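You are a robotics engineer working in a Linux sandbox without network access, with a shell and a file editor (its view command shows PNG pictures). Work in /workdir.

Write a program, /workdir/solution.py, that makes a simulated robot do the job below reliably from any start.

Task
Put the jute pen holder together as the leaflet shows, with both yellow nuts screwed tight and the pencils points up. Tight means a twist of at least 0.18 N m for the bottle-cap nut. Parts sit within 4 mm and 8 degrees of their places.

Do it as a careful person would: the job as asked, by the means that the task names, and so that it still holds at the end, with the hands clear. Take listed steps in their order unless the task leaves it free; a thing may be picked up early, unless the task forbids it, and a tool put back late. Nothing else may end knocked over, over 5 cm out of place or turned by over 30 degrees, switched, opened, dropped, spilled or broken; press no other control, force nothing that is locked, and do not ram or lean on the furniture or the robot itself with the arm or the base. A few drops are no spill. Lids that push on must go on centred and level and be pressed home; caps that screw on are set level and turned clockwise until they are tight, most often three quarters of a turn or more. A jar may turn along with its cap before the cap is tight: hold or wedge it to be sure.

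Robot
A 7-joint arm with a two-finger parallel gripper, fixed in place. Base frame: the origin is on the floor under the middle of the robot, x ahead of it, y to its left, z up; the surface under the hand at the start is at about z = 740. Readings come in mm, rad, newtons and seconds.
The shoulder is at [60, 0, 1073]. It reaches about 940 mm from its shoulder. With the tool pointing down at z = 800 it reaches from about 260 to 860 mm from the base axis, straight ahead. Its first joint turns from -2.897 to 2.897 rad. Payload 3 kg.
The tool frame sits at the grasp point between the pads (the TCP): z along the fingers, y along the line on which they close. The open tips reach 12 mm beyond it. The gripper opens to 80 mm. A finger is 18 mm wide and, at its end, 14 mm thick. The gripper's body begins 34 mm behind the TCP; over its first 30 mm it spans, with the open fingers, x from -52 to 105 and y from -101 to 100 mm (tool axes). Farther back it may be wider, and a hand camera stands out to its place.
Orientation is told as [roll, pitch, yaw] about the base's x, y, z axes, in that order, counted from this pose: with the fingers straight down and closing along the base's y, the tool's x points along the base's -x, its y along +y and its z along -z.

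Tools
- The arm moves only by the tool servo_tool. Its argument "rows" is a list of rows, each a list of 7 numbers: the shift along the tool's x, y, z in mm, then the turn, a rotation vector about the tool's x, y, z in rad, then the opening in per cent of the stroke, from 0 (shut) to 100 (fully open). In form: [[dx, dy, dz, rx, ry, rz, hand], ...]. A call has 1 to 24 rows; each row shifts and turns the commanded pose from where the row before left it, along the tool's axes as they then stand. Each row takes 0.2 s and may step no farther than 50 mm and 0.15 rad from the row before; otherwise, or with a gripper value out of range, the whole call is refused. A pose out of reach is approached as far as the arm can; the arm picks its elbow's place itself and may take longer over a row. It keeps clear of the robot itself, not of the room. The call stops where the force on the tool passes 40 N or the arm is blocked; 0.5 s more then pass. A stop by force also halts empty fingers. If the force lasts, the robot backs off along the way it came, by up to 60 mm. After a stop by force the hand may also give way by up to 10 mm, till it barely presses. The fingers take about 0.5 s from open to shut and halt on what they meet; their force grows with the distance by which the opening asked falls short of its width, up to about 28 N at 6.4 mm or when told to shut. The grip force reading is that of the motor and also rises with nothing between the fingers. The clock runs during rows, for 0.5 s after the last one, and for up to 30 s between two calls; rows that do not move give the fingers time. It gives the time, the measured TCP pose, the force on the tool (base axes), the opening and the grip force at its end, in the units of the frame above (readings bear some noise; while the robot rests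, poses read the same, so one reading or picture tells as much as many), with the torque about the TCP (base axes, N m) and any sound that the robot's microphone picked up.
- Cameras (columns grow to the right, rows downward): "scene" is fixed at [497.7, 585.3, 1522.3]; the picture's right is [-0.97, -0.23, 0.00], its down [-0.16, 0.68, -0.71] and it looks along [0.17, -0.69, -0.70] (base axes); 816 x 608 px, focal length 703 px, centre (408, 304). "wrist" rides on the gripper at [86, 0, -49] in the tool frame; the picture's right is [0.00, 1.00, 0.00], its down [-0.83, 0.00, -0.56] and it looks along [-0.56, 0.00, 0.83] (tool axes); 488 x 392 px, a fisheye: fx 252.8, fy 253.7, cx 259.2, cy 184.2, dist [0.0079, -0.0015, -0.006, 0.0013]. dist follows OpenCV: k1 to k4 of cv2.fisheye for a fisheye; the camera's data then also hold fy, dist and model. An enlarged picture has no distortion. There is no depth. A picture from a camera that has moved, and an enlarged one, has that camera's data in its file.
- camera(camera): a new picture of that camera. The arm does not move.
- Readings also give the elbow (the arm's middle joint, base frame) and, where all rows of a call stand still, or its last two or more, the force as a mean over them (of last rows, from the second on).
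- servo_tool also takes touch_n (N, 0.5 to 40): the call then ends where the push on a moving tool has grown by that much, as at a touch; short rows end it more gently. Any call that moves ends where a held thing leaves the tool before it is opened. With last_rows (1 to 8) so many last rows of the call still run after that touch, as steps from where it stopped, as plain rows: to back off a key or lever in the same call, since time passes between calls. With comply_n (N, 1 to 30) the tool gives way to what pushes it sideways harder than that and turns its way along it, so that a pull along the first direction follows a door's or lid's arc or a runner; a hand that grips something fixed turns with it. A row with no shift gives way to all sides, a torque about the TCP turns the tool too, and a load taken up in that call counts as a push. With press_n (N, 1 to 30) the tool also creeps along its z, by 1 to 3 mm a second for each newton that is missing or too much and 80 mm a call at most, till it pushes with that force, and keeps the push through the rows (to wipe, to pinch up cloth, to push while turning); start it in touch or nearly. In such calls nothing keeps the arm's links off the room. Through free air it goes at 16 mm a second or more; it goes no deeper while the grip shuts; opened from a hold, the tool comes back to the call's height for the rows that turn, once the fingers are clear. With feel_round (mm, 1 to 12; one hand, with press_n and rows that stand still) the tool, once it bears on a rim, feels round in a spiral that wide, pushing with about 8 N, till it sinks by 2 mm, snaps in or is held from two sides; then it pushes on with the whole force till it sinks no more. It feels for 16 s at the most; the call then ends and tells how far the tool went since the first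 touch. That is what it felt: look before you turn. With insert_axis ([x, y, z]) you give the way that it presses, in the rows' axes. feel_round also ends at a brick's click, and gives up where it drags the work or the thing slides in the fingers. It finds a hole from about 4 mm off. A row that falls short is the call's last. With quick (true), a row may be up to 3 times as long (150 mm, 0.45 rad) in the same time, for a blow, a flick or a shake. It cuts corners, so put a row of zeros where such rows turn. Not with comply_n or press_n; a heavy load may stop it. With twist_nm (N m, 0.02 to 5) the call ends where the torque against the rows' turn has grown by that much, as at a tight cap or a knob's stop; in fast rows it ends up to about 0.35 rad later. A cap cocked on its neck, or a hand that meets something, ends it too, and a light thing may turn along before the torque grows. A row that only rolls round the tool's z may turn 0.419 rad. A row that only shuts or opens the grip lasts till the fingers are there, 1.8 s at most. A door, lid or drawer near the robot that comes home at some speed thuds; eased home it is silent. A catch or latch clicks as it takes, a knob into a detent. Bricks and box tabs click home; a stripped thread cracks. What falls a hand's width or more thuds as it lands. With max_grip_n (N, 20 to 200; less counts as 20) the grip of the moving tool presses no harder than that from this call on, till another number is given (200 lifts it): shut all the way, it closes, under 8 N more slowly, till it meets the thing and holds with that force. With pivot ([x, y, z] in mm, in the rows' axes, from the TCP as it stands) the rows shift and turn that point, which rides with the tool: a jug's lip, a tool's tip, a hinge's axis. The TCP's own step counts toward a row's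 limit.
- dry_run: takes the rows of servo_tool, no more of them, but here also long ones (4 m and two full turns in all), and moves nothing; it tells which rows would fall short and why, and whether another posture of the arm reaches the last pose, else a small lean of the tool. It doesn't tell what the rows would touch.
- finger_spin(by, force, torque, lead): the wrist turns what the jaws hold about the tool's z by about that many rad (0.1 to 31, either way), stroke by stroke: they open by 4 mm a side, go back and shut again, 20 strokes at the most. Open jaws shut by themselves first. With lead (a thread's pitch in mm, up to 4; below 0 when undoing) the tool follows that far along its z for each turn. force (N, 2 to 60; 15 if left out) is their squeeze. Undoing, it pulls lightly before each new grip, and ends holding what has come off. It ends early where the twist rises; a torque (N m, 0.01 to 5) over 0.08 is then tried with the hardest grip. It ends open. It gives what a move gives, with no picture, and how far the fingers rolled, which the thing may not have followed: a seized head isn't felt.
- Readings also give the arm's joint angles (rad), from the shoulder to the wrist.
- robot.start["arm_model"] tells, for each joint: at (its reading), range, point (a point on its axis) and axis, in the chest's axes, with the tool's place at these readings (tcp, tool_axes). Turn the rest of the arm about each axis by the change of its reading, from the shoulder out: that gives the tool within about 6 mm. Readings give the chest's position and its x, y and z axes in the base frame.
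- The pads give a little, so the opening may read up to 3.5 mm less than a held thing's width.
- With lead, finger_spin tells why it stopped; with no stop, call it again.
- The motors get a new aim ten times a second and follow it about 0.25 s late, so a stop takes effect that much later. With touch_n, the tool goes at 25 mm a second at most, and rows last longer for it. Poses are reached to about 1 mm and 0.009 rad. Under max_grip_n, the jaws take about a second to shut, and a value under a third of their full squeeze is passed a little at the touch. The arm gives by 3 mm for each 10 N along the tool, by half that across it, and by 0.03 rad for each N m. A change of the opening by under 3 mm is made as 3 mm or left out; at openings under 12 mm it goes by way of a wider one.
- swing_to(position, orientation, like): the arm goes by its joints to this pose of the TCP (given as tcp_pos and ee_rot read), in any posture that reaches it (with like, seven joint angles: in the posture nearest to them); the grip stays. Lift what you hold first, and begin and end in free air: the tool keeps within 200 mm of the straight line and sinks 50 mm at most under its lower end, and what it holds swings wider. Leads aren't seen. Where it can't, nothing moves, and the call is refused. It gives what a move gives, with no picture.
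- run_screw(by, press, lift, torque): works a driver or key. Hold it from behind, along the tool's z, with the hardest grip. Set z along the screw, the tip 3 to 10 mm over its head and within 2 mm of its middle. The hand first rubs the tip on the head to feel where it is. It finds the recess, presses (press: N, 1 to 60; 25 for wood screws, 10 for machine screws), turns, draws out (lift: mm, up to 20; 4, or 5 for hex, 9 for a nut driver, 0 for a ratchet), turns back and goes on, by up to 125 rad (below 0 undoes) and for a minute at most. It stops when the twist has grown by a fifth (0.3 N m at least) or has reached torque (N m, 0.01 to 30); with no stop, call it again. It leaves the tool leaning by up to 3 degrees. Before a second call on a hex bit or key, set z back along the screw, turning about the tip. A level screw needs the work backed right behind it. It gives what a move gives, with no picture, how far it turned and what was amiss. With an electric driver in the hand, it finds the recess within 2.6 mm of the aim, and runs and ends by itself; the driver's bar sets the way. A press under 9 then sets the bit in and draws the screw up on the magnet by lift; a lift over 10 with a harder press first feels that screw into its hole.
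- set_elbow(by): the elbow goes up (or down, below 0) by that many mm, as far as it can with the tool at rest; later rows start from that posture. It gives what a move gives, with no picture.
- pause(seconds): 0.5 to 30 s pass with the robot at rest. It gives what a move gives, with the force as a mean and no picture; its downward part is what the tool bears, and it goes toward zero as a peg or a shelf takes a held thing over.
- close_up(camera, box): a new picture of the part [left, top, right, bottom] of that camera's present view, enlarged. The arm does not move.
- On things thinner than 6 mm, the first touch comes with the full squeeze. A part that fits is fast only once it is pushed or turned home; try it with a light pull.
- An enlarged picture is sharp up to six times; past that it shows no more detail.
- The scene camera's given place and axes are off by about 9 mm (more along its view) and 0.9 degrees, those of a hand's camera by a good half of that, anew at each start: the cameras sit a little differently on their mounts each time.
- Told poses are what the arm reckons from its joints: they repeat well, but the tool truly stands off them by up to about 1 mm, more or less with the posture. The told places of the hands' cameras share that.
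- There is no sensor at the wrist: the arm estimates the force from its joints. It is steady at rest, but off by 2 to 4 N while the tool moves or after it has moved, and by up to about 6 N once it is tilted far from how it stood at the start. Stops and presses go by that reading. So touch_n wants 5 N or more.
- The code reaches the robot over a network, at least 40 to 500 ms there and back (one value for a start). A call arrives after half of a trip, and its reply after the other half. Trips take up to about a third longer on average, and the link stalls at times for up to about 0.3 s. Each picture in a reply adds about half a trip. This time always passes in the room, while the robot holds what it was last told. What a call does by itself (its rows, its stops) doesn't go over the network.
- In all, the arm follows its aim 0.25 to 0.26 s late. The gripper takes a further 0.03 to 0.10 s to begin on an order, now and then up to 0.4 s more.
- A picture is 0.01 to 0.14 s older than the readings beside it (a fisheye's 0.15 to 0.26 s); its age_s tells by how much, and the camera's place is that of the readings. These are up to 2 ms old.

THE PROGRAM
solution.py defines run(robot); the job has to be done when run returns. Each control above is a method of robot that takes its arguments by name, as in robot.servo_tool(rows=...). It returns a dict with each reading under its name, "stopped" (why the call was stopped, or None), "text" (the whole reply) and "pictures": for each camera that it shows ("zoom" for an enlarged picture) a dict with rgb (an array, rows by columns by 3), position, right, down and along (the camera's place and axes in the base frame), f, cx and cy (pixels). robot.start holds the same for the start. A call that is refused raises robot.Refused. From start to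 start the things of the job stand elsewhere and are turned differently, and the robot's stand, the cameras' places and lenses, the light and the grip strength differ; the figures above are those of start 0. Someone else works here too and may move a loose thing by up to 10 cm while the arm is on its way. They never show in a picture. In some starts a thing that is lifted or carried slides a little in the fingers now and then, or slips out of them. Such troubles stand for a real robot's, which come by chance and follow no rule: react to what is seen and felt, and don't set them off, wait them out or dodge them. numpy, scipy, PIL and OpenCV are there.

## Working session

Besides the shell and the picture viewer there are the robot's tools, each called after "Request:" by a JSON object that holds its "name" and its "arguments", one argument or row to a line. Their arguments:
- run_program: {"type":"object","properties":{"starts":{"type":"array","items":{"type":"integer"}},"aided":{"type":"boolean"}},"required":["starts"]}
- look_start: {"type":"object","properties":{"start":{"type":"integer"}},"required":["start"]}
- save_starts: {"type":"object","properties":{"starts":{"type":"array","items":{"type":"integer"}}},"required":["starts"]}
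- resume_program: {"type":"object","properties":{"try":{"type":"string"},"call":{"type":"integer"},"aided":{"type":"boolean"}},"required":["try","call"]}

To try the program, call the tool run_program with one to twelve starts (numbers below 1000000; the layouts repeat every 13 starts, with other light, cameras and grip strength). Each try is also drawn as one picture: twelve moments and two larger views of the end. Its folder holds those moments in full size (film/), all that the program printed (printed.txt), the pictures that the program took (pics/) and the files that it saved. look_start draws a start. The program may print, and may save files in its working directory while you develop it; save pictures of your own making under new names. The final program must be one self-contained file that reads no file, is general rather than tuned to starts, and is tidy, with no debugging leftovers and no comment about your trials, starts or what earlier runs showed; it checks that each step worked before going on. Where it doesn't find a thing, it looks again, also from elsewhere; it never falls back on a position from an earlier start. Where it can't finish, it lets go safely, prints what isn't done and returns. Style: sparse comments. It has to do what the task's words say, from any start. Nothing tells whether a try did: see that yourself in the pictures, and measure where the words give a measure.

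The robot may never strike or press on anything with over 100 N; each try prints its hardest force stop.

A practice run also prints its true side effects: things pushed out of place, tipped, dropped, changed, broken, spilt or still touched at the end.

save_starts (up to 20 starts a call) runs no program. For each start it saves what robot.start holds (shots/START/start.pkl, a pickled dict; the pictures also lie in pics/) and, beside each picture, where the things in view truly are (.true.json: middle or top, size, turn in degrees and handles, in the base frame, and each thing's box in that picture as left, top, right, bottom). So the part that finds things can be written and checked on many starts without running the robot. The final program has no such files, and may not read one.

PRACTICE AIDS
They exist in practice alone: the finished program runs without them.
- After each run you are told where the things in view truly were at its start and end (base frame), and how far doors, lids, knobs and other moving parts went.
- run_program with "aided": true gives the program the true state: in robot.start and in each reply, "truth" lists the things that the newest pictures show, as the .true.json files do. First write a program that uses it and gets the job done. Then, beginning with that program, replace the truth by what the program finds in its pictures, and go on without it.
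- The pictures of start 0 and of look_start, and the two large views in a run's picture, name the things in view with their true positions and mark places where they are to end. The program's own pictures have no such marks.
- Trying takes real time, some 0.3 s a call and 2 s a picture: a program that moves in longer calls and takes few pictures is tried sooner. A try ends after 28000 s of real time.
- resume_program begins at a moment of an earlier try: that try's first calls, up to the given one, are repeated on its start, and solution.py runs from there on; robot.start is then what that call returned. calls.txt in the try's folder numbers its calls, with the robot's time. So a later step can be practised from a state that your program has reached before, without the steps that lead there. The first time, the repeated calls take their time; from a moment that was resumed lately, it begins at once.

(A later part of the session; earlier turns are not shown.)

Request:
{"name": "run_program", "arguments": {
  "starts": [412,413,414,415,416,417,418,419,420,421,422,423]
}}

```text
start 412: the program ran to its end; ended at 1239 s after 755 calls; force stops 0; side effects: none; picture: runs/056_start412/film.png
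truly, at the start (base frame, mm): marble pen holder base middle [589.0, 275.0, 773.0], turned -83.0 degrees; tall twine-wound can middle [663.0, 498.0, 798.0], turned -116.0 degrees; short twine-wound can middle [444.0, 515.0, 775.0], turned -165.0 degrees; white cotton reel middle [590.0, 526.0, 757.0], turned -92.0 degrees; white cotton reel middle [827.0, 419.0, 757.0], turned 110.0 degrees; plywood yoke middle [772.0, 256.0, 758.0], turned -94.0 degrees; red bangle middle [422.0, 341.0, 746.0], turned -152.0 degrees; green bangle middle [404.0, 53.0, 746.0], turned -60.0 degrees; green bangle middle [617.0, 81.0, 746.0], turned 131.0 degrees; red bangle middle [493.0, -85.0, 746.0], turned -1.0 degrees; orange divider middle [749.0, 463.0, 772.0], turned -94.0 degrees; blue divider middle [793.0, 460.0, 772.0], turned -94.0 degrees; red colouring pencil middle [732.0, 39.0, 758.0], turned 176.0 degrees; yellow colouring pencil middle [766.0, 37.0, 758.0], turned -4.0 degrees; blue colouring pencil middle [695.0, 42.0, 758.0], turned -4.0 degrees; bottle-cap nut middle [482.0, 61.0, 747.0], turned -14.0 degrees
truly, at the end (base frame, mm): marble pen holder base middle [588.0, 276.0, 773.0], turned -83.0 degrees; tall twine-wound can middle [601.0, 311.0, 816.0], turned -130.0 degrees; short twine-wound can middle [608.0, 245.0, 793.0], turned 169.0 degrees; white cotton reel middle [592.0, 383.0, 775.0], turned 175.0 degrees; white cotton reel middle [616.0, 173.0, 775.0], turned -51.0 degrees; plywood yoke middle [605.0, 279.0, 794.0], turned -83.0 degrees; red bangle middle [600.0, 311.0, 803.0], turned -167.0 degrees; green bangle middle [610.0, 245.0, 803.0], turned -113.0 degrees; green bangle middle [600.0, 311.0, 815.0], turned 117.0 degrees; red bangle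 middle [609.0, 245.0, 815.0], turned -34.0 degrees; orange divider middle [608.0, 245.0, 816.0], turned -83.0 degrees; blue divider middle [608.0, 245.0, 816.0], turned 7.0 degrees; red colouring pencil middle [543.0, 312.0, 828.0], turned 164.0 degrees; yellow colouring pencil middle [548.0, 271.0, 828.0], turned 33.0 degrees; blue colouring pencil middle [552.0, 230.0, 828.0], turned 58.0 degrees; bottle-cap nut middle [617.0, 173.0, 804.0], turned -33.0 degrees
Trying to fit the blue divider: the blue divider slipped out.
Trying to fit the blue divider: the grip missed.
Trying to fit the red pencil: the red pencil slipped out.
The pen holder is assembled.

start 413: the program ran to its end; ended at 1024 s after 645 calls; force stops 0; side effects: none; picture: runs/056_start413/film.png
truly, at the start (base frame, mm): marble pen holder base middle [713.0, 172.0, 773.0], turned -94.0 degrees; tall twine-wound can middle [779.0, 463.0, 798.0], turned -134.0 degrees; short twine-wound can middle [672.0, 370.0, 775.0], turned -139.0 degrees; white cotton reel middle [712.0, 465.0, 757.0], turned 104.0 degrees; white cotton reel middle [490.0, 102.0, 757.0], turned 65.0 degrees; plywood yoke middle [843.0, 174.0, 758.0], turned -90.0 degrees; red bangle middle [531.0, 211.0, 746.0], turned 150.0 degrees; green bangle middle [643.0, -58.0, 746.0], turned 71.0 degrees; green bangle middle [579.0, 96.0, 746.0], turned -2.0 degrees; red bangle middle [500.0, -89.0, 746.0], turned 122.0 degrees; orange divider middle [805.0, 379.0, 772.0], turned -90.0 degrees; blue divider middle [849.0, 379.0, 772.0], turned -90.0 degrees; red colouring pencil middle [820.0, -45.0, 758.0], turned -180.0 degrees; yellow colouring pencil middle [854.0, -45.0, 758.0], turned 0.0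 degrees; blue colouring pencil middle [782.0, -46.0, 758.0], turned 0.0 degrees; bottle-cap nut middle [522.0, 457.0, 747.0], turned -154.0 degrees
truly, at the end (base frame, mm): marble pen holder base middle [712.0, 174.0, 773.0], turned -94.0 degrees; tall twine-wound can middle [731.0, 204.0, 816.0], turned -107.0 degrees; short twine-wound can middle [726.0, 140.0, 793.0], turned -154.0 degrees; white cotton reel middle [737.0, 278.0, 775.0], turned 19.0 degrees; white cotton reel middle [720.0, 68.0, 775.0], turned 0.0 degrees; plywood yoke middle [729.0, 171.0, 794.0], turned -95.0 degrees; red bangle middle [731.0, 203.0, 803.0], turned 149.0 degrees; green bangle middle [725.0, 140.0, 803.0], turned 27.0 degrees; green bangle middle [730.0, 205.0, 815.0], turned 5.0 degrees; red bangle middle [726.0, 140.0, 815.0], turned 78.0 degrees; orange divider middle [725.0, 140.0, 816.0], turned -94.0 degrees; blue divider middle [725.0, 140.0, 816.0], turned -4.0 degrees; red colouring pencil middle [674.0, 219.0, 828.0], turned 17.0 degrees; yellow colouring pencil middle [671.0, 177.0, 828.0], turned 48.0 degrees; blue colouring pencil middle [668.0, 136.0, 828.0], turned 59.0 degrees; bottle-cap nut middle [736.0, 277.0, 804.0], turned 38.0 degrees
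The pen holder is assembled.

start 414: the program ran to its end; ended at 1007 s after 645 calls; force stops 0; side effects: none; picture: runs/056_start414/film.png
truly, at the start (base frame, mm): marble pen holder base middle [566.0, 252.0, 773.0], turned -97.0 degrees; tall twine-wound can middle [400.0, 438.0, 798.0], turned -172.0 degrees; short twine-wound can middle [432.0, 538.0, 775.0], turned 77.0 degrees; white cotton reel middle [580.0, 511.0, 757.0], turned -33.0 degrees; white cotton reel middle [484.0, 396.0, 757.0], turned 178.0 degrees; plywood yoke middle [680.0, 243.0, 758.0], turned -95.0 degrees; red bangle middle [348.0, 220.0, 746.0], turned 129.0 degrees; green bangle middle [375.0, 71.0, 746.0], turned 172.0 degrees; green bangle middle [769.0, 17.0, 746.0], turned -63.0 degrees; red bangle middle [483.0, 56.0, 746.0], turned 164.0 degrees; orange divider middle [661.0, 451.0, 772.0], turned -95.0 degrees; blue divider middle [705.0, 447.0, 772.0], turned -95.0 degrees; red colouring pencil middle [637.0, 27.0, 758.0], turned 175.0 degrees; yellow colouring pencil middle [671.0, 24.0, 758.0], turned -5.0 degrees; blue colouring pencil middle [600.0, 30.0, 758.0], turned -5.0 degrees; bottle-cap nut middle [565.0, 426.0, 747.0], turned -174.0 degrees
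truly, at the end (base frame, mm): marble pen holder base middle [565.0, 252.0, 773.0], turned -97.0 degrees; tall twine-wound can middle [585.0, 282.0, 816.0], turned 163.0 degrees; short twine-wound can middle [577.0, 217.0, 793.0], turned 61.0 degrees; white cotton reel middle [593.0, 355.0, 775.0], turned -91.0 degrees; white cotton reel middle [568.0, 146.0, 775.0], turned 86.0 degrees; plywood yoke middle [581.0, 250.0, 794.0], turned -97.0 degrees; red bangle middle [584.0, 282.0, 803.0], turned 113.0 degrees; green bangle middle [584.0, 282.0, 815.0], turned -173.0 degrees; green bangle middle [576.0, 217.0, 803.0], turned -140.0 degrees; red bangle middle [576.0, 217.0, 815.0], turned 96.0 degrees; orange divider middle [579.0, 217.0, 816.0], turned -94.0 degrees; blue divider middle [579.0, 217.0, 816.0], turned -7.0 degrees; red colouring pencil middle [529.0, 298.0, 828.0], turned -10.0 degrees; yellow colouring pencil middle [525.0, 256.0, 828.0], turned 62.0 degrees; blue colouring pencil middle [519.0, 216.0, 828.0], turned 62.0 degrees; bottle-cap nut middle [593.0, 354.0, 804.0], turned 92.0 degrees
The pen holder is assembled.

start 415: the program ran to its end; ended at 1028 s after 662 calls; force stops 0; side effects: none; picture: runs/056_start415/film.png
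truly, at the start (base frame, mm): marble pen holder base middle [534.0, 326.0, 773.0], turned -84.0 degrees; tall twine-wound can middle [434.0, 558.0, 798.0], turned -88.0 degrees; short twine-wound can middle [532.0, 551.0, 775.0], turned -34.0 degrees; white cotton reel middle [301.0, 450.0, 757.0], turned -87.0 degrees; white cotton reel middle [316.0, 539.0, 757.0], turned 3.0 degrees; plywood yoke middle [678.0, 336.0, 758.0], turned -87.0 degrees; red bangle middle [464.0, 84.0, 746.0], turned -85.0 degrees; green bangle middle [360.0, 181.0, 746.0], turned 138.0 degrees; green bangle middle [323.0, 71.0, 746.0], turned 148.0 degrees; red bangle middle [554.0, 128.0, 746.0], turned -120.0 degrees; orange divider middle [629.0, 539.0, 772.0], turned -87.0 degrees; blue divider middle [673.0, 541.0, 772.0], turned -87.0 degrees; red colouring pencil middle [667.0, 116.0, 758.0], turned -177.0 degrees; yellow colouring pencil middle [701.0, 118.0, 758.0], turned 3.0 degrees; blue colouring pencil middle [629.0, 114.0, 758.0], turned 3.0 degrees; bottle-cap nut middle [665.0, 643.0, 747.0], turned -3.0 degrees
truly, at the end (base frame, mm): marble pen holder base middle [534.0, 326.0, 773.0], turned -84.0 degrees; tall twine-wound can middle [546.0, 362.0, 816.0], turned -111.0 degrees; short twine-wound can middle [552.0, 295.0, 793.0], turned -48.0 degrees; white cotton reel middle [560.0, 224.0, 775.0], turned 168.0 degrees; white cotton reel middle [539.0, 432.0, 775.0], turned 0.0 degrees; plywood yoke middle [550.0, 329.0, 794.0], turned -84.0 degrees; red bangle middle [553.0, 295.0, 815.0], turned -140.0 degrees; green bangle middle [547.0, 363.0, 815.0], turned 143.0 degrees; green bangle middle [554.0, 295.0, 803.0], turned 74.0 degrees; red bangle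 middle [546.0, 362.0, 803.0], turned -114.0 degrees; orange divider middle [552.0, 296.0, 816.0], turned -84.0 degrees; blue divider middle [552.0, 296.0, 816.0], turned 6.0 degrees; red colouring pencil middle [490.0, 367.0, 829.0], turned 51.0 degrees; yellow colouring pencil middle [493.0, 322.0, 829.0], turned 75.0 degrees; blue colouring pencil middle [498.0, 280.0, 828.0], turned 68.0 degrees; bottle-cap nut middle [539.0, 432.0, 804.0], turned 124.0 degrees
The pen holder is assembled.

start 416: the program ran to its end; ended at 1221 s after 719 calls; force stops 0; side effects: none; picture: runs/056_start416/film.png
truly, at the start (base frame, mm): marble pen holder base middle [678.0, -79.0, 773.0], turned -136.0 degrees; tall twine-wound can middle [806.0, 162.0, 798.0], turned -94.0 degrees; short twine-wound can middle [900.0, 121.0, 775.0], turned -110.0 degrees; white cotton reel middle [697.0, 173.0, 757.0], turned -174.0 degrees; white cotton reel middle [531.0, -177.0, 757.0], turned 7.0 degrees; plywood yoke middle [764.0, -166.0, 758.0], turned -134.0 degrees; red bangle middle [350.0, -275.0, 746.0], turned -34.0 degrees; green bangle middle [675.0, -253.0, 746.0], turned 59.0 degrees; green bangle middle [418.0, -29.0, 746.0], turned 107.0 degrees; red bangle middle [680.0, -404.0, 746.0], turned -27.0 degrees; orange divider middle [879.0, 8.0, 772.0], turned -134.0 degrees; blue divider middle [911.0, -23.0, 772.0], turned -134.0 degrees; red colouring pencil middle [594.0, -307.0, 758.0], turned 136.0 degrees; yellow colouring pencil middle [617.0, -333.0, 758.0], turned -44.0 degrees; blue colouring pencil middle [567.0, -281.0, 758.0], turned -44.0 degrees; bottle-cap nut middle [494.0, 71.0, 747.0], turned -160.0 degrees
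truly, at the end (base frame, mm): marble pen holder base middle [678.0, -78.0, 773.0], turned -137.0 degrees; tall twine-wound can middle [713.0, -67.0, 816.0], turned -109.0 degrees; short twine-wound can middle [664.0, -112.0, 793.0], turned -76.0 degrees; white cotton reel middle [766.0, -17.0, 775.0], turned 168.0 degrees; white cotton reel middle [612.0, -161.0, 775.0], turned -60.0 degrees; plywood yoke middle [689.0, -90.0, 794.0], turned -137.0 degrees; red bangle middle [664.0, -111.0, 815.0], turned -90.0 degrees; green bangle middle [664.0, -112.0, 803.0], turned 6.0 degrees; green bangle middle [714.0, -66.0, 815.0], turned 92.0 degrees; red bangle middle [713.0, -68.0, 803.0], turned -4.0 degrees; orange divider middle [665.0, -111.0, 816.0], turned -136.0 degrees; blue divider middle [665.0, -112.0, 816.0], turned -46.0 degrees; red colouring pencil middle [680.0, -20.0, 828.0], turned -85.0 degrees; yellow colouring pencil middle [652.0, -49.0, 829.0], turned 29.0 degrees; blue colouring pencil middle [619.0, -76.0, 828.0], turned 28.0 degrees; bottle-cap nut middle [612.0, -161.0, 804.0], turned 112.0 degrees
Trying to fit the yoke: the yoke slipped out.
Trying to fit the yellow pencil: the yellow pencil slipped out.
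The pen holder is assembled.

start 417: the program ran to its end; ended at 1079 s after 632 calls; force stops 0; side effects: none; picture: runs/056_start417/film.png
truly, at the start (base frame, mm): marble pen holder base middle [281.0, -543.0, 773.0], turned 176.0 degrees; tall twine-wound can middle [551.0, -402.0, 798.0], turned 43.0 degrees; short twine-wound can middle [478.0, -555.0, 775.0], turned -91.0 degrees; white cotton reel middle [353.0, -367.0, 757.0], turned 56.0 degrees; plywood yoke middle [278.0, -686.0, 758.0], turned 178.0 degrees; red bangle middle [113.0, -444.0, 746.0], turned -2.0 degrees; green bangle middle [68.0, -548.0, 746.0], turned 11.0 degrees; green bangle middle [-15.0, -701.0, 746.0], turned -96.0 degrees; red bangle middle [129.0, -315.0, 746.0], turned 60.0 degrees; orange divider middle [485.0, -658.0, 772.0], turned 178.0 degrees; blue divider middle [483.0, -702.0, 772.0], turned 178.0 degrees; red colouring pencil middle [60.0, -653.0, 758.0], turned 88.0 degrees; yellow colouring pencil middle [59.0, -688.0, 758.0], turned -92.0 degrees; blue colouring pencil middle [62.0, -616.0, 758.0], turned -92.0 degrees; bottle-cap nut middle [264.0, -408.0, 747.0], turned 65.0 degrees; bottle-cap nut middle [360.0, -421.0, 747.0], turned 93.0 degrees
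truly, at the end (base frame, mm): marble pen holder base middle [281.0, -543.0, 773.0], turned 177.0 degrees; tall twine-wound can middle [313.0, -561.0, 816.0], turned 19.0 degrees; short twine-wound can middle [247.0, -556.0, 793.0], turned -113.0 degrees; white cotton reel middle [175.0, -553.0, 775.0], turned -38.0 degrees; white cotton reel middle [386.0, -565.0, 775.0], turned 106.0 degrees; plywood yoke middle [281.0, -559.0, 794.0], turned 176.0 degrees; red bangle middle [247.0, -555.0, 815.0], turned -65.0 degrees; green bangle middle [312.0, -561.0, 815.0], turned 7.0 degrees; green bangle middle [247.0, -557.0, 803.0], turned -79.0 degrees; red bangle middle [312.0, -561.0, 803.0], turned 76.0 degrees; orange divider middle [246.0, -556.0, 816.0], turned 176.0 degrees; blue divider middle [246.0, -556.0, 816.0], turned -93.0 degrees; red colouring pencil middle [326.0, -504.0, 828.0], turned -66.0 degrees; yellow colouring pencil middle [284.0, -502.0, 828.0], turned -31.0 degrees; blue colouring pencil middle [242.0, -499.0, 828.0], turned -36.0 degrees; bottle-cap nut middle [175.0, -552.0, 804.0], turned 46.0 degrees
The pen holder is assembled.

start 418: the program ran to its end; ended at 1048 s after 657 calls; force stops 0; side effects: none; picture: runs/056_start418/film.png
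truly, at the start (base frame, mm): marble pen holder base middle [613.0, 289.0, 773.0], turned -101.0 degrees; tall twine-wound can middle [614.0, 502.0, 798.0], turned -72.0 degrees; short twine-wound can middle [371.0, 407.0, 775.0], turned 125.0 degrees; white cotton reel middle [592.0, 582.0, 757.0], turned -76.0 degrees; white cotton reel middle [758.0, 528.0, 757.0], turned 46.0 degrees; plywood yoke middle [729.0, 244.0, 758.0], turned -95.0 degrees; red bangle middle [524.0, -23.0, 746.0], turned -152.0 degrees; green bangle middle [406.0, -7.0, 746.0], turned -159.0 degrees; green bangle middle [404.0, 96.0, 746.0], turned 97.0 degrees; red bangle middle [535.0, 75.0, 746.0], turned 17.0 degrees; orange divider middle [711.0, 451.0, 772.0], turned -95.0 degrees; blue divider middle [755.0, 447.0, 772.0], turned -95.0 degrees; red colouring pencil middle [685.0, 27.0, 758.0], turned 175.0 degrees; yellow colouring pencil middle [720.0, 24.0, 758.0], turned -5.0 degrees; blue colouring pencil middle [648.0, 31.0, 758.0], turned -5.0 degrees; bottle-cap nut middle [479.0, 209.0, 747.0], turned -11.0 degrees
truly, at the end (base frame, mm): marble pen holder base middle [612.0, 291.0, 773.0], turned -102.0 degrees; tall twine-wound can middle [635.0, 319.0, 816.0], turned -84.0 degrees; short twine-wound can middle [621.0, 256.0, 793.0], turned 105.0 degrees; white cotton reel middle [650.0, 391.0, 775.0], turned -178.0 degrees; white cotton reel middle [606.0, 185.0, 775.0], turned 6.0 degrees; plywood yoke middle [628.0, 287.0, 794.0], turned -102.0 degrees; red bangle middle [621.0, 256.0, 815.0], turned 166.0 degrees; green bangle middle [621.0, 255.0, 803.0], turned 139.0 degrees; green bangle middle [634.0, 318.0, 815.0], turned 109.0 degrees; red bangle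 middle [635.0, 319.0, 803.0], turned 35.0 degrees; orange divider middle [621.0, 257.0, 816.0], turned -102.0 degrees; blue divider middle [621.0, 257.0, 816.0], turned -12.0 degrees; red colouring pencil middle [581.0, 340.0, 828.0], turned -9.0 degrees; yellow colouring pencil middle [569.0, 299.0, 829.0], turned 65.0 degrees; blue colouring pencil middle [563.0, 258.0, 829.0], turned 63.0 degrees; bottle-cap nut middle [606.0, 185.0, 804.0], turned -73.0 degrees
The pen holder is assembled.

start 419: the program ran to its end; ended at 1145 s after 686 calls; force stops 0; side effects: none; picture: runs/056_start419/film.png
truly, at the start (base frame, mm): marble pen holder base middle [508.0, 405.0, 773.0], turned -88.0 degrees; tall twine-wound can middle [293.0, 559.0, 798.0], turned -110.0 degrees; short twine-wound can middle [367.0, 645.0, 775.0], turned -180.0 degrees; white cotton reel middle [336.0, 451.0, 757.0], turned 21.0 degrees; white cotton reel middle [377.0, 229.0, 757.0], turned -142.0 degrees; plywood yoke middle [662.0, 361.0, 758.0], turned -90.0 degrees; red bangle middle [325.0, 367.0, 746.0], turned 68.0 degrees; green bangle middle [311.0, 166.0, 746.0], turned 179.0 degrees; green bangle middle [450.0, 170.0, 746.0], turned 99.0 degrees; red bangle middle [781.0, 153.0, 746.0], turned 171.0 degrees; orange divider middle [626.0, 566.0, 772.0], turned -90.0 degrees; blue divider middle [670.0, 566.0, 772.0], turned -90.0 degrees; red colouring pencil middle [636.0, 142.0, 758.0], turned 180.0 degrees; yellow colouring pencil middle [670.0, 142.0, 758.0], turned 0.0 degrees; blue colouring pencil middle [598.0, 142.0, 758.0], turned 0.0 degrees; bottle-cap nut middle [473.0, 706.0, 747.0], turned -72.0 degrees
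truly, at the end (base frame, mm): marble pen holder base middle [507.0, 405.0, 773.0], turned -88.0 degrees; tall twine-wound can middle [522.0, 438.0, 816.0], turned -138.0 degrees; short twine-wound can middle [525.0, 372.0, 793.0], turned 143.0 degrees; white cotton reel middle [520.0, 510.0, 775.0], turned 12.0 degrees; plywood yoke middle [523.0, 406.0, 794.0], turned -88.0 degrees; red bangle middle [523.0, 438.0, 803.0], turned 50.0 degrees; green bangle middle [522.0, 438.0, 815.0], turned -167.0 degrees; green bangle middle [526.0, 372.0, 803.0], turned 30.0 degrees; red bangle middle [526.0, 372.0, 815.0], turned -136.0 degrees; orange divider middle [526.0, 371.0, 816.0], turned -85.0 degrees; blue divider middle [526.0, 370.0, 816.0], turned 2.0 degrees; red colouring pencil middle [464.0, 445.0, 828.0], turned 4.0 degrees; yellow colouring pencil middle [467.0, 403.0, 828.0], turned 87.0 degrees; blue colouring pencil middle [468.0, 362.0, 829.0], turned 77.0 degrees; bottle-cap nut middle [520.0, 511.0, 804.0], turned 173.0 degrees; bottle-cap nut middle [526.0, 301.0, 804.0], turned 54.0 degrees
Trying to fit the yellow pencil: the yellow pencil slipped out.
The pen holder is assembled.

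start 420: the program ran to its end; ended at 1142 s after 700 calls; force stops 0; side effects: none; picture: runs/056_start420/film.png
truly, at the start (base frame, mm): marble pen holder base middle [488.0, 563.0, 773.0], turned -55.0 degrees; tall twine-wound can middle [261.0, 650.0, 798.0], turned -169.0 degrees; short twine-wound can middle [348.0, 542.0, 775.0], turned -25.0 degrees; white cotton reel middle [283.0, 441.0, 757.0], turned 63.0 degrees; white cotton reel middle [341.0, 744.0, 757.0], turned -2.0 degrees; plywood yoke middle [588.0, 630.0, 758.0], turned -52.0 degrees; red bangle middle [372.0, 332.0, 746.0], turned -95.0 degrees; green bangle middle [455.0, 266.0, 746.0], turned -116.0 degrees; green bangle middle [589.0, 413.0, 746.0], turned 35.0 degrees; red bangle middle [628.0, 328.0, 746.0], turned -116.0 degrees; orange divider middle [432.0, 769.0, 772.0], turned -52.0 degrees; blue divider middle [467.0, 796.0, 772.0], turned -52.0 degrees; red colouring pencil middle [704.0, 442.0, 758.0], turned -142.0 degrees; yellow colouring pencil middle [731.0, 463.0, 758.0], turned 38.0 degrees; blue colouring pencil middle [674.0, 419.0, 758.0], turned 38.0 degrees; bottle-cap nut middle [185.0, 744.0, 747.0], turned -125.0 degrees
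truly, at the end (base frame, mm): marble pen holder base middle [486.0, 563.0, 773.0], turned -56.0 degrees; tall twine-wound can middle [482.0, 599.0, 816.0], turned 176.0 degrees; short twine-wound can middle [519.0, 545.0, 793.0], turned -31.0 degrees; white cotton reel middle [559.0, 484.0, 775.0], turned -3.0 degrees; white cotton reel middle [442.0, 659.0, 775.0], turned -79.0 degrees; plywood yoke middle [500.0, 572.0, 794.0], turned -56.0 degrees; red bangle middle [482.0, 599.0, 803.0], turned -92.0 degrees; green bangle middle [518.0, 546.0, 803.0], turned -162.0 degrees; green bangle middle [481.0, 598.0, 815.0], turned 19.0 degrees; red bangle middle [518.0, 546.0, 815.0], turned -143.0 degrees; orange divider middle [520.0, 545.0, 816.0], turned 123.0 degrees; blue divider middle [519.0, 545.0, 816.0], turned 33.0 degrees; red colouring pencil middle [430.0, 575.0, 828.0], turned 57.0 degrees; yellow colouring pencil middle [453.0, 540.0, 828.0], turned 86.0 degrees; blue colouring pencil middle [475.0, 502.0, 829.0], turned 85.0 degrees; bottle-cap nut middle [441.0, 659.0, 804.0], turned 59.0 degrees
The pen holder is assembled.

start 421: the program ran to its end; ended at 1125 s after 664 calls; force stops 2, the hardest at 60 N; side effects: none; picture: runs/056_start421/film.png
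truly, at the start (base frame, mm): marble pen holder base middle [603.0, -232.0, 773.0], turned -136.0 degrees; tall twine-wound can middle [848.0, -15.0, 798.0], turned -98.0 degrees; short twine-wound can middle [656.0, 87.0, 775.0], turned -57.0 degrees; white cotton reel middle [949.0, -65.0, 757.0], turned -70.0 degrees; white cotton reel middle [612.0, -93.0, 757.0], turned 159.0 degrees; plywood yoke middle [737.0, -311.0, 758.0], turned -135.0 degrees; red bangle middle [277.0, -283.0, 746.0], turned -78.0 degrees; green bangle middle [418.0, -378.0, 746.0], turned -87.0 degrees; green bangle middle [411.0, -197.0, 746.0], turned 157.0 degrees; red bangle middle [636.0, -410.0, 746.0], turned 23.0 degrees; orange divider middle [857.0, -141.0, 772.0], turned -135.0 degrees; blue divider middle [888.0, -172.0, 772.0], turned -135.0 degrees; red colouring pencil middle [565.0, -449.0, 758.0], turned 135.0 degrees; yellow colouring pencil middle [589.0, -473.0, 758.0], turned -45.0 degrees; blue colouring pencil middle [538.0, -422.0, 758.0], turned -45.0 degrees; bottle-cap nut middle [704.0, 13.0, 747.0], turned -31.0 degrees
truly, at the end (base frame, mm): marble pen holder base middle [603.0, -231.0, 773.0], turned -136.0 degrees; tall twine-wound can middle [639.0, -219.0, 816.0], turned -114.0 degrees; short twine-wound can middle [592.0, -266.0, 793.0], turned -93.0 degrees; white cotton reel middle [539.0, -315.0, 775.0], turned 4.0 degrees; white cotton reel middle [689.0, -169.0, 775.0], turned -148.0 degrees; plywood yoke middle [615.0, -242.0, 794.0], turned -135.0 degrees; red bangle middle [592.0, -267.0, 815.0], turned -125.0 degrees; green bangle middle [592.0, -266.0, 803.0], turned -123.0 degrees; green bangle middle [639.0, -220.0, 815.0],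 turned 171.0 degrees; red bangle middle [640.0, -218.0, 803.0], turned 127.0 degrees; orange divider middle [593.0, -267.0, 816.0], turned -135.0 degrees; blue divider middle [593.0, -266.0, 816.0], turned -46.0 degrees; red colouring pencil middle [605.0, -173.0, 828.0], turned -27.0 degrees; yellow colouring pencil middle [575.0, -202.0, 828.0], turned 11.0 degrees; blue colouring pencil middle [545.0, -230.0, 828.0], turned 12.0 degrees; bottle-cap nut middle [690.0, -169.0, 804.0], turned -71.0 degrees
Trying to fit the yoke: the way was blocked.
Trying to fit the yoke: the way was blocked.
The pen holder is assembled.

start 422: the program ran to its end; ended at 1424 s after 693 calls; force stops 0; side effects: none; picture: runs/056_start422/film.png
truly, at the start (base frame, mm): marble pen holder base middle [517.0, 451.0, 773.0], turned -83.0 degrees; tall twine-wound can middle [303.0, 542.0, 798.0], turned 152.0 degrees; short twine-wound can middle [318.0, 667.0, 775.0], turned -55.0 degrees; white cotton reel middle [548.0, 632.0, 757.0], turned -8.0 degrees; white cotton reel middle [515.0, 710.0, 757.0], turned -127.0 degrees; plywood yoke middle [637.0, 457.0, 758.0], turned -88.0 degrees; red bangle middle [295.0, 454.0, 746.0], turned -94.0 degrees; green bangle middle [318.0, 342.0, 746.0], turned 82.0 degrees; green bangle middle [491.0, 187.0, 746.0], turned 69.0 degrees; red bangle middle [830.0, 216.0, 746.0], turned -9.0 degrees; orange divider middle [592.0, 660.0, 772.0], turned -88.0 degrees; blue divider middle [635.0, 662.0, 772.0], turned -88.0 degrees; red colouring pencil middle [622.0, 237.0, 758.0], turned -178.0 degrees; yellow colouring pencil middle [656.0, 238.0, 758.0], turned 2.0 degrees; blue colouring pencil middle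 [584.0, 235.0, 758.0], turned 2.0 degrees; bottle-cap nut middle [383.0, 531.0, 747.0], turned 92.0 degrees
truly, at the end (base frame, mm): marble pen holder base middle [516.0, 451.0, 773.0], turned -84.0 degrees; tall twine-wound can middle [529.0, 486.0, 816.0], turned 130.0 degrees; short twine-wound can middle [536.0, 420.0, 793.0], turned -77.0 degrees; white cotton reel middle [544.0, 349.0, 775.0], turned 78.0 degrees; white cotton reel middle [520.0, 557.0, 775.0], turned 171.0 degrees; plywood yoke middle [533.0, 454.0, 794.0], turned -84.0 degrees; red bangle middle [531.0, 485.0, 803.0], turned -108.0 degrees; green bangle middle [529.0, 486.0, 815.0], turned 78.0 degrees; green bangle middle [537.0, 420.0, 803.0], turned -25.0 degrees; red bangle middle [536.0, 418.0, 815.0], turned 57.0 degrees; orange divider middle [536.0, 421.0, 816.0], turned 96.0 degrees; blue divider middle [536.0, 421.0, 816.0], turned 6.0 degrees; red colouring pencil middle [471.0, 488.0, 828.0], turned 2.0 degrees; yellow colouring pencil middle [476.0, 443.0, 829.0], turned 82.0 degrees; blue colouring pencil middle [479.0, 405.0, 828.0], turned 82.0 degrees; bottle-cap nut middle [521.0, 557.0, 804.0], turned 40.0 degrees
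Trying to fit the orange divider: the orange divider slipped out.
The pen holder is assembled.

start 423: the program ran to its end; ended at 1097 s after 692 calls; force stops 0; side effects: none; picture: runs/056_start423/film.png
truly, at the start (base frame, mm): marble pen holder base middle [531.0, 382.0, 773.0], turned -106.0 degrees; tall twine-wound can middle [620.0, 639.0, 798.0], turned -77.0 degrees; short twine-wound can middle [499.0, 581.0, 775.0], turned -118.0 degrees; white cotton reel middle [349.0, 494.0, 757.0], turned 67.0 degrees; white cotton reel middle [706.0, 609.0, 757.0], turned -147.0 degrees; plywood yoke middle [682.0, 325.0, 758.0], turned -94.0 degrees; red bangle middle [673.0, 217.0, 746.0], turned -72.0 degrees; green bangle middle [731.0, 22.0, 746.0], turned -91.0 degrees; green bangle middle [314.0, 57.0, 746.0], turned 83.0 degrees; red bangle middle [488.0, 158.0, 746.0], turned 93.0 degrees; orange divider middle [659.0, 532.0, 772.0], turned -94.0 degrees; blue divider middle [703.0, 529.0, 772.0], turned -94.0 degrees; red colouring pencil middle [644.0, 108.0, 758.0], turned 176.0 degrees; yellow colouring pencil middle [678.0, 105.0, 758.0], turned -4.0 degrees; blue colouring pencil middle [606.0, 110.0, 758.0], turned -4.0 degrees; bottle-cap nut middle [377.0, 386.0, 747.0], turned 40.0 degrees
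truly, at the end (base frame, mm): marble pen holder base middle [530.0, 383.0, 773.0], turned -106.0 degrees; tall twine-wound can middle [555.0, 411.0, 816.0], turned -45.0 degrees; short twine-wound can middle [535.0, 347.0, 793.0], turned -149.0 degrees; white cotton reel middle [576.0, 479.0, 775.0], turned 45.0 degrees; plywood yoke middle [545.0, 379.0, 794.0], turned -106.0 degrees; red bangle middle [555.0, 411.0, 803.0], turned 32.0 degrees; green bangle middle [556.0, 410.0, 815.0], turned -57.0 degrees; green bangle middle [536.0, 348.0, 803.0], turned 7.0 degrees; red bangle middle [536.0, 347.0, 815.0], turned 7.0 degrees; orange divider middle [534.0, 346.0, 816.0], turned -106.0 degrees; blue divider middle [534.0, 346.0, 816.0], turned -16.0 degrees; red colouring pencil middle [503.0, 435.0, 828.0], turned 5.0 degrees; yellow colouring pencil middle [491.0, 395.0, 828.0], turned 95.0 degrees; blue colouring pencil middle [478.0, 355.0, 829.0], turned 78.0 degrees; bottle-cap nut middle [575.0, 479.0, 804.0], turned 4.0 degrees; bottle-cap nut middle [516.0, 278.0, 804.0], turned 116.0 degrees
Trying to fit the reel: the reel has slid in the fingers.
The pen holder is assembled.
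```

```bash
cd /workdir; ls runs/056_start421 runs/056_start421/film | head -40; ls runs/056_start421/pics | wc -l; grep -n -i "stop\|force" runs/056_start421/calls.txt | cut -c1-260 | head -20; head -5 runs/056_start421/calls.txt | cut -c1-300
```

```text
runs/056_start421:
calls.txt
film
film.png
pics
printed.txt
solution.py

runs/056_start421/film:
00_0s.png
01_45s.png
02_109s.png
03_139s.png
04_196s.png
05_278s.png
06_385s.png
07_534s.png
08_735s.png
09_861s.png
10_1010s.png
11_1125s.png
254
1 3.5 s swing_to
2 4.4 s servo_tool
3 5.7 s servo_tool
4 5.8 s camera
5 8.4 s swing_to
```

View /workdir/runs/056_start421/film.png

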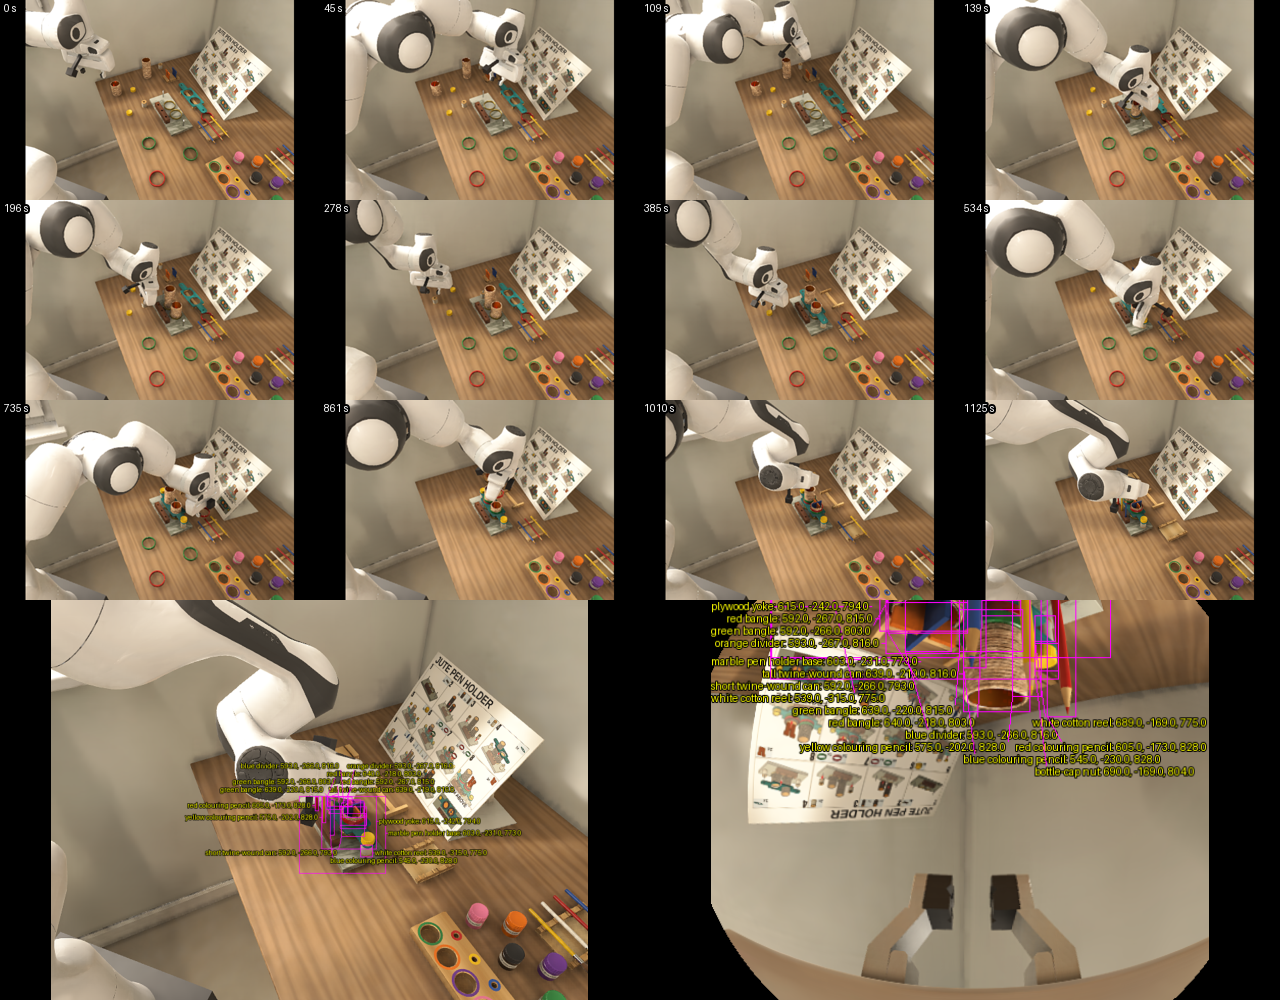

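```bash
cd /workdir && awk '$2>275 && $2<390' runs/056_start421/calls.txt | tr '\n' ';' | cut -c1-3000; echo; ls runs/056_start421/pics | grep png | sed -n 40,70p | tr '\n' ' '; cat x_one.py; cat x_leaf.py; sed -n 1,200p src/g_world.py
```

```text
164 276.0 s swing_to;165 276.9 s servo_tool;166 278.1 s servo_tool;167 278.3 s close_up;168 279.9 s servo_tool;169 283.4 s servo_tool;170 284.7 s servo_tool;171 285.9 s servo_tool;172 287.6 s servo_tool;173 288.8 s servo_tool;174 291.0 s swing_to;175 291.9 s servo_tool;176 293.1 s servo_tool;177 295.4 s servo_tool;178 295.6 s close_up;179 298.0 s servo_tool;180 298.2 s close_up;181 299.9 s servo_tool;182 301.1 s servo_tool;183 303.4 s servo_tool;184 303.6 s close_up;185 306.5 s servo_tool;186 308.1 s servo_tool;187 309.9 s servo_tool;188 311.3 s servo_tool;189 312.8 s servo_tool;190 313.0 s close_up;191 315.3 s servo_tool;192 318.9 s swing_to;193 319.7 s servo_tool;194 321.4 s servo_tool;195 321.6 s close_up;196 323.3 s servo_tool;197 325.9 s servo_tool;198 327.2 s servo_tool;199 328.8 s servo_tool;200 330.1 s servo_tool;201 331.2 s servo_tool;202 332.4 s servo_tool;203 334.1 s servo_tool;204 336.0 s swing_to;205 336.9 s servo_tool;206 338.2 s servo_tool;207 338.4 s close_up;208 341.2 s servo_tool;209 341.3 s close_up;210 343.3 s servo_tool;211 344.6 s servo_tool;212 346.9 s servo_tool;213 347.1 s close_up;214 349.8 s servo_tool;215 350.0 s close_up;216 351.7 s servo_tool;217 353.0 s servo_tool;218 355.2 s servo_tool;219 355.4 s close_up;220 355.9 s close_up;221 358.1 s servo_tool;222 359.4 s servo_tool;223 361.7 s servo_tool;224 361.9 s close_up;225 364.3 s servo_tool;226 365.6 s servo_tool;227 366.8 s servo_tool;228 368.3 s servo_tool;229 368.5 s close_up;230 370.2 s servo_tool;231 372.8 s swing_to;232 373.7 s servo_tool;233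 374.9 s servo_tool;234 375.1 s close_up;235 377.7 s servo_tool;236 377.9 s close_up;237 379.5 s servo_tool;238 381.7 s swing_to;239 382.6 s servo_tool;240 384.6 s servo_tool;241 384.8 s close_up;242 386.4 s servo_tool;243 389.3 s servo_tool;

168_zoom.png 174_zoom.png 182_zoom.png 195_zoom.png 207_zoom.png 209_zoom.png 213_zoom.png 220_zoom.png 225_zoom.png 238_zoom.png 240_zoom.png 245_zoom.png 247_zoom.png 251_zoom.png 252_zoom.png 256_zoom.png 262_zoom.png 267_zoom.png 269_zoom.png 275_zoom.png 283_zoom.png 285_zoom.png 290_zoom.png 295_zoom.png 299_zoom.png 351_zoom.png 352_zoom.png 357_zoom.png 367_zoom.png 369_zoom.png 374_zoom.png _LIM=[12,2600]
def _experiment(job):
    s=job.left[0]
    while s in job.left and job.left[0].attempts<16 and job.scout.searches<3: job.attempt(job.left[0])
    job.stand_back()
_LIM=[10,3300]
def _experiment(job):
    job.world.fixed[1].pose=Pose(*_LEAF); n=len(job.left); job.left=job.left[:1]; job.assemble()
_LEAF= ([944.0193838000891, 52.32384472704674, 740.2460083173214], [[0.03359566588568296, 0.9994354776070984, -0.00023944512681901495], [-0.9994355053495521, 0.033595675284769345, 3.533901187735995e-05], [4.3363382942944246e-05, 0.00023812272369008782, 0.9999999707085924]])


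# ---------------------------------------------------------------- what stands where

class Skyline:
    """How high things stand at and near each place."""

    def __init__(self, points, table, walls):
        self.walls = walls
        heights = np.full((400, 400), float(table))
        np.maximum.at(heights, self.cells(points), points[:, 2])
        self.heights = ndimage.maximum_filter(heights, 7)

    @staticmethod
    def cells(points):
        return tuple(np.clip(points[:, :2] // 6 + 200, 0, 399).astype(int).T)

    def headroom(self, points):
        return (points[:, 2] - self.heights[self.cells(points)]).min()

    def room(self, points):
        return min([self.headroom(points)] + [wall.distance(points).min() - 8 for wall in self.walls])


class World:
    def __init__(self, table):
        self.table = table
        self.base, self.middle = None, np.array([450.0, 0.0, table])
        self.loose, self.fitted, self.fixed, self.walls = [], [], [], []
        self.clutter = self.bare = np.zeros((0, 2))
        self.mishaps = []

    def things(self, *without):
        everything = [self.base, *self.fitted, *self.loose, *self.fixed]
        return [thing for thing in everything if thing and thing not in without]

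    def mounted(self, kind):
        return next((thing for thing in (self.base, *self.fitted) if thing.kind == kind), None)

    def around(self, point, *without):
        return [thing for thing in self.things(*without) if thing.distance(point) < 130]

    def move_base(self, pose):
        shift = pose * self.base.pose.inv()
        for thing in (self.base, *self.fitted):
            thing.pose = shift * thing.pose

    def unclutter(self, *things):
        """What has been recognised is no longer clutter."""
        places = np.column_stack([self.clutter, np.full(len(self.clutter), self.table)])
        self.clutter = self.clutter[np.min([thing.distance(places) for thing in things], 0) > 16]

    def obstacles(self, point, *without, reach=300):
        """Points of what surely stands near a point, and of how low and how high unknown things may stand."""
        layers = [np.column_stack([self.clutter, np.full(len(self.clutter), self.table + h)]) for h in (24, 53)]
        things = [thing for thing in self.things(*without) + self.walls if thing not in without]
        known = np.vstack([np.zeros((0, 3)), *(thing.points() for thing in things)])
        return [p[np.linalg.norm(p[:, :2] - point[:2], axis=1) < reach] for p in (known, *layers)]

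    def skyline(self, *without):
        points = np.vstack(self.obstacles(np.zeros(3), *self.walls, *without, reach=np.inf))
        return Skyline(points, self.table, self.walls)

    def arm_room(self, limbs):
        """How far the arm keeps from whatever stands tall."""
        tall = [thing for thing in self.things() if thing.kind.endswith(("leaflet", "can", "pencil"))
                and thing.pose.lean < 1]
        return min([100] + [thing.distance(limbs).min() - ARM_RADIUS for thing in self.walls + tall])

    def ill_luck(self, tool):
        """How often the hand has been blocked on its way to about this pose."""
        return sum(np.linalg.norm((tool.p - other.p)[:2]) < 25 and angle_between(tool, other) < 0.25
                   for other in self.mishaps)

    def hidden(self, eye, points, *without):
        """The share of these points that other things hide."""
        away = np.reshape(points, (-1, 3)) - eye
        return np.mean(cast(self.things(*without), eye, unit(away))[0] < np.linalg.norm(away, axis=1) - 3)

    def free_spot(self, thing, shoulder):
        """A bare place on the table that is easy to reach and has room for the thing."""
        near, needed = thing.pose.p, 160 if thing.kind == "yoke" else 105
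        taken = np.vstack(self.obstacles(near, thing, reach=np.inf))[:, :2]
        places = np.column_stack([self.bare, np.full(len(self.bare), self.table)])
        room = np.min([cKDTree(taken).query(self.bare)[0], *(wall.distance(places) - 110 for wall in self.walls)], 0)
        radius = np.linalg.norm(self.bare - shoulder[:2], axis=1)
        cost = np.linalg.norm(self.bare - near[:2], axis=1) + 5 * np.maximum(np.abs(radius - 550) - 120, 0)
        return places[(cost + 0.5 * np.maximum(needed - room, 0) ** 2).argmin()]
```

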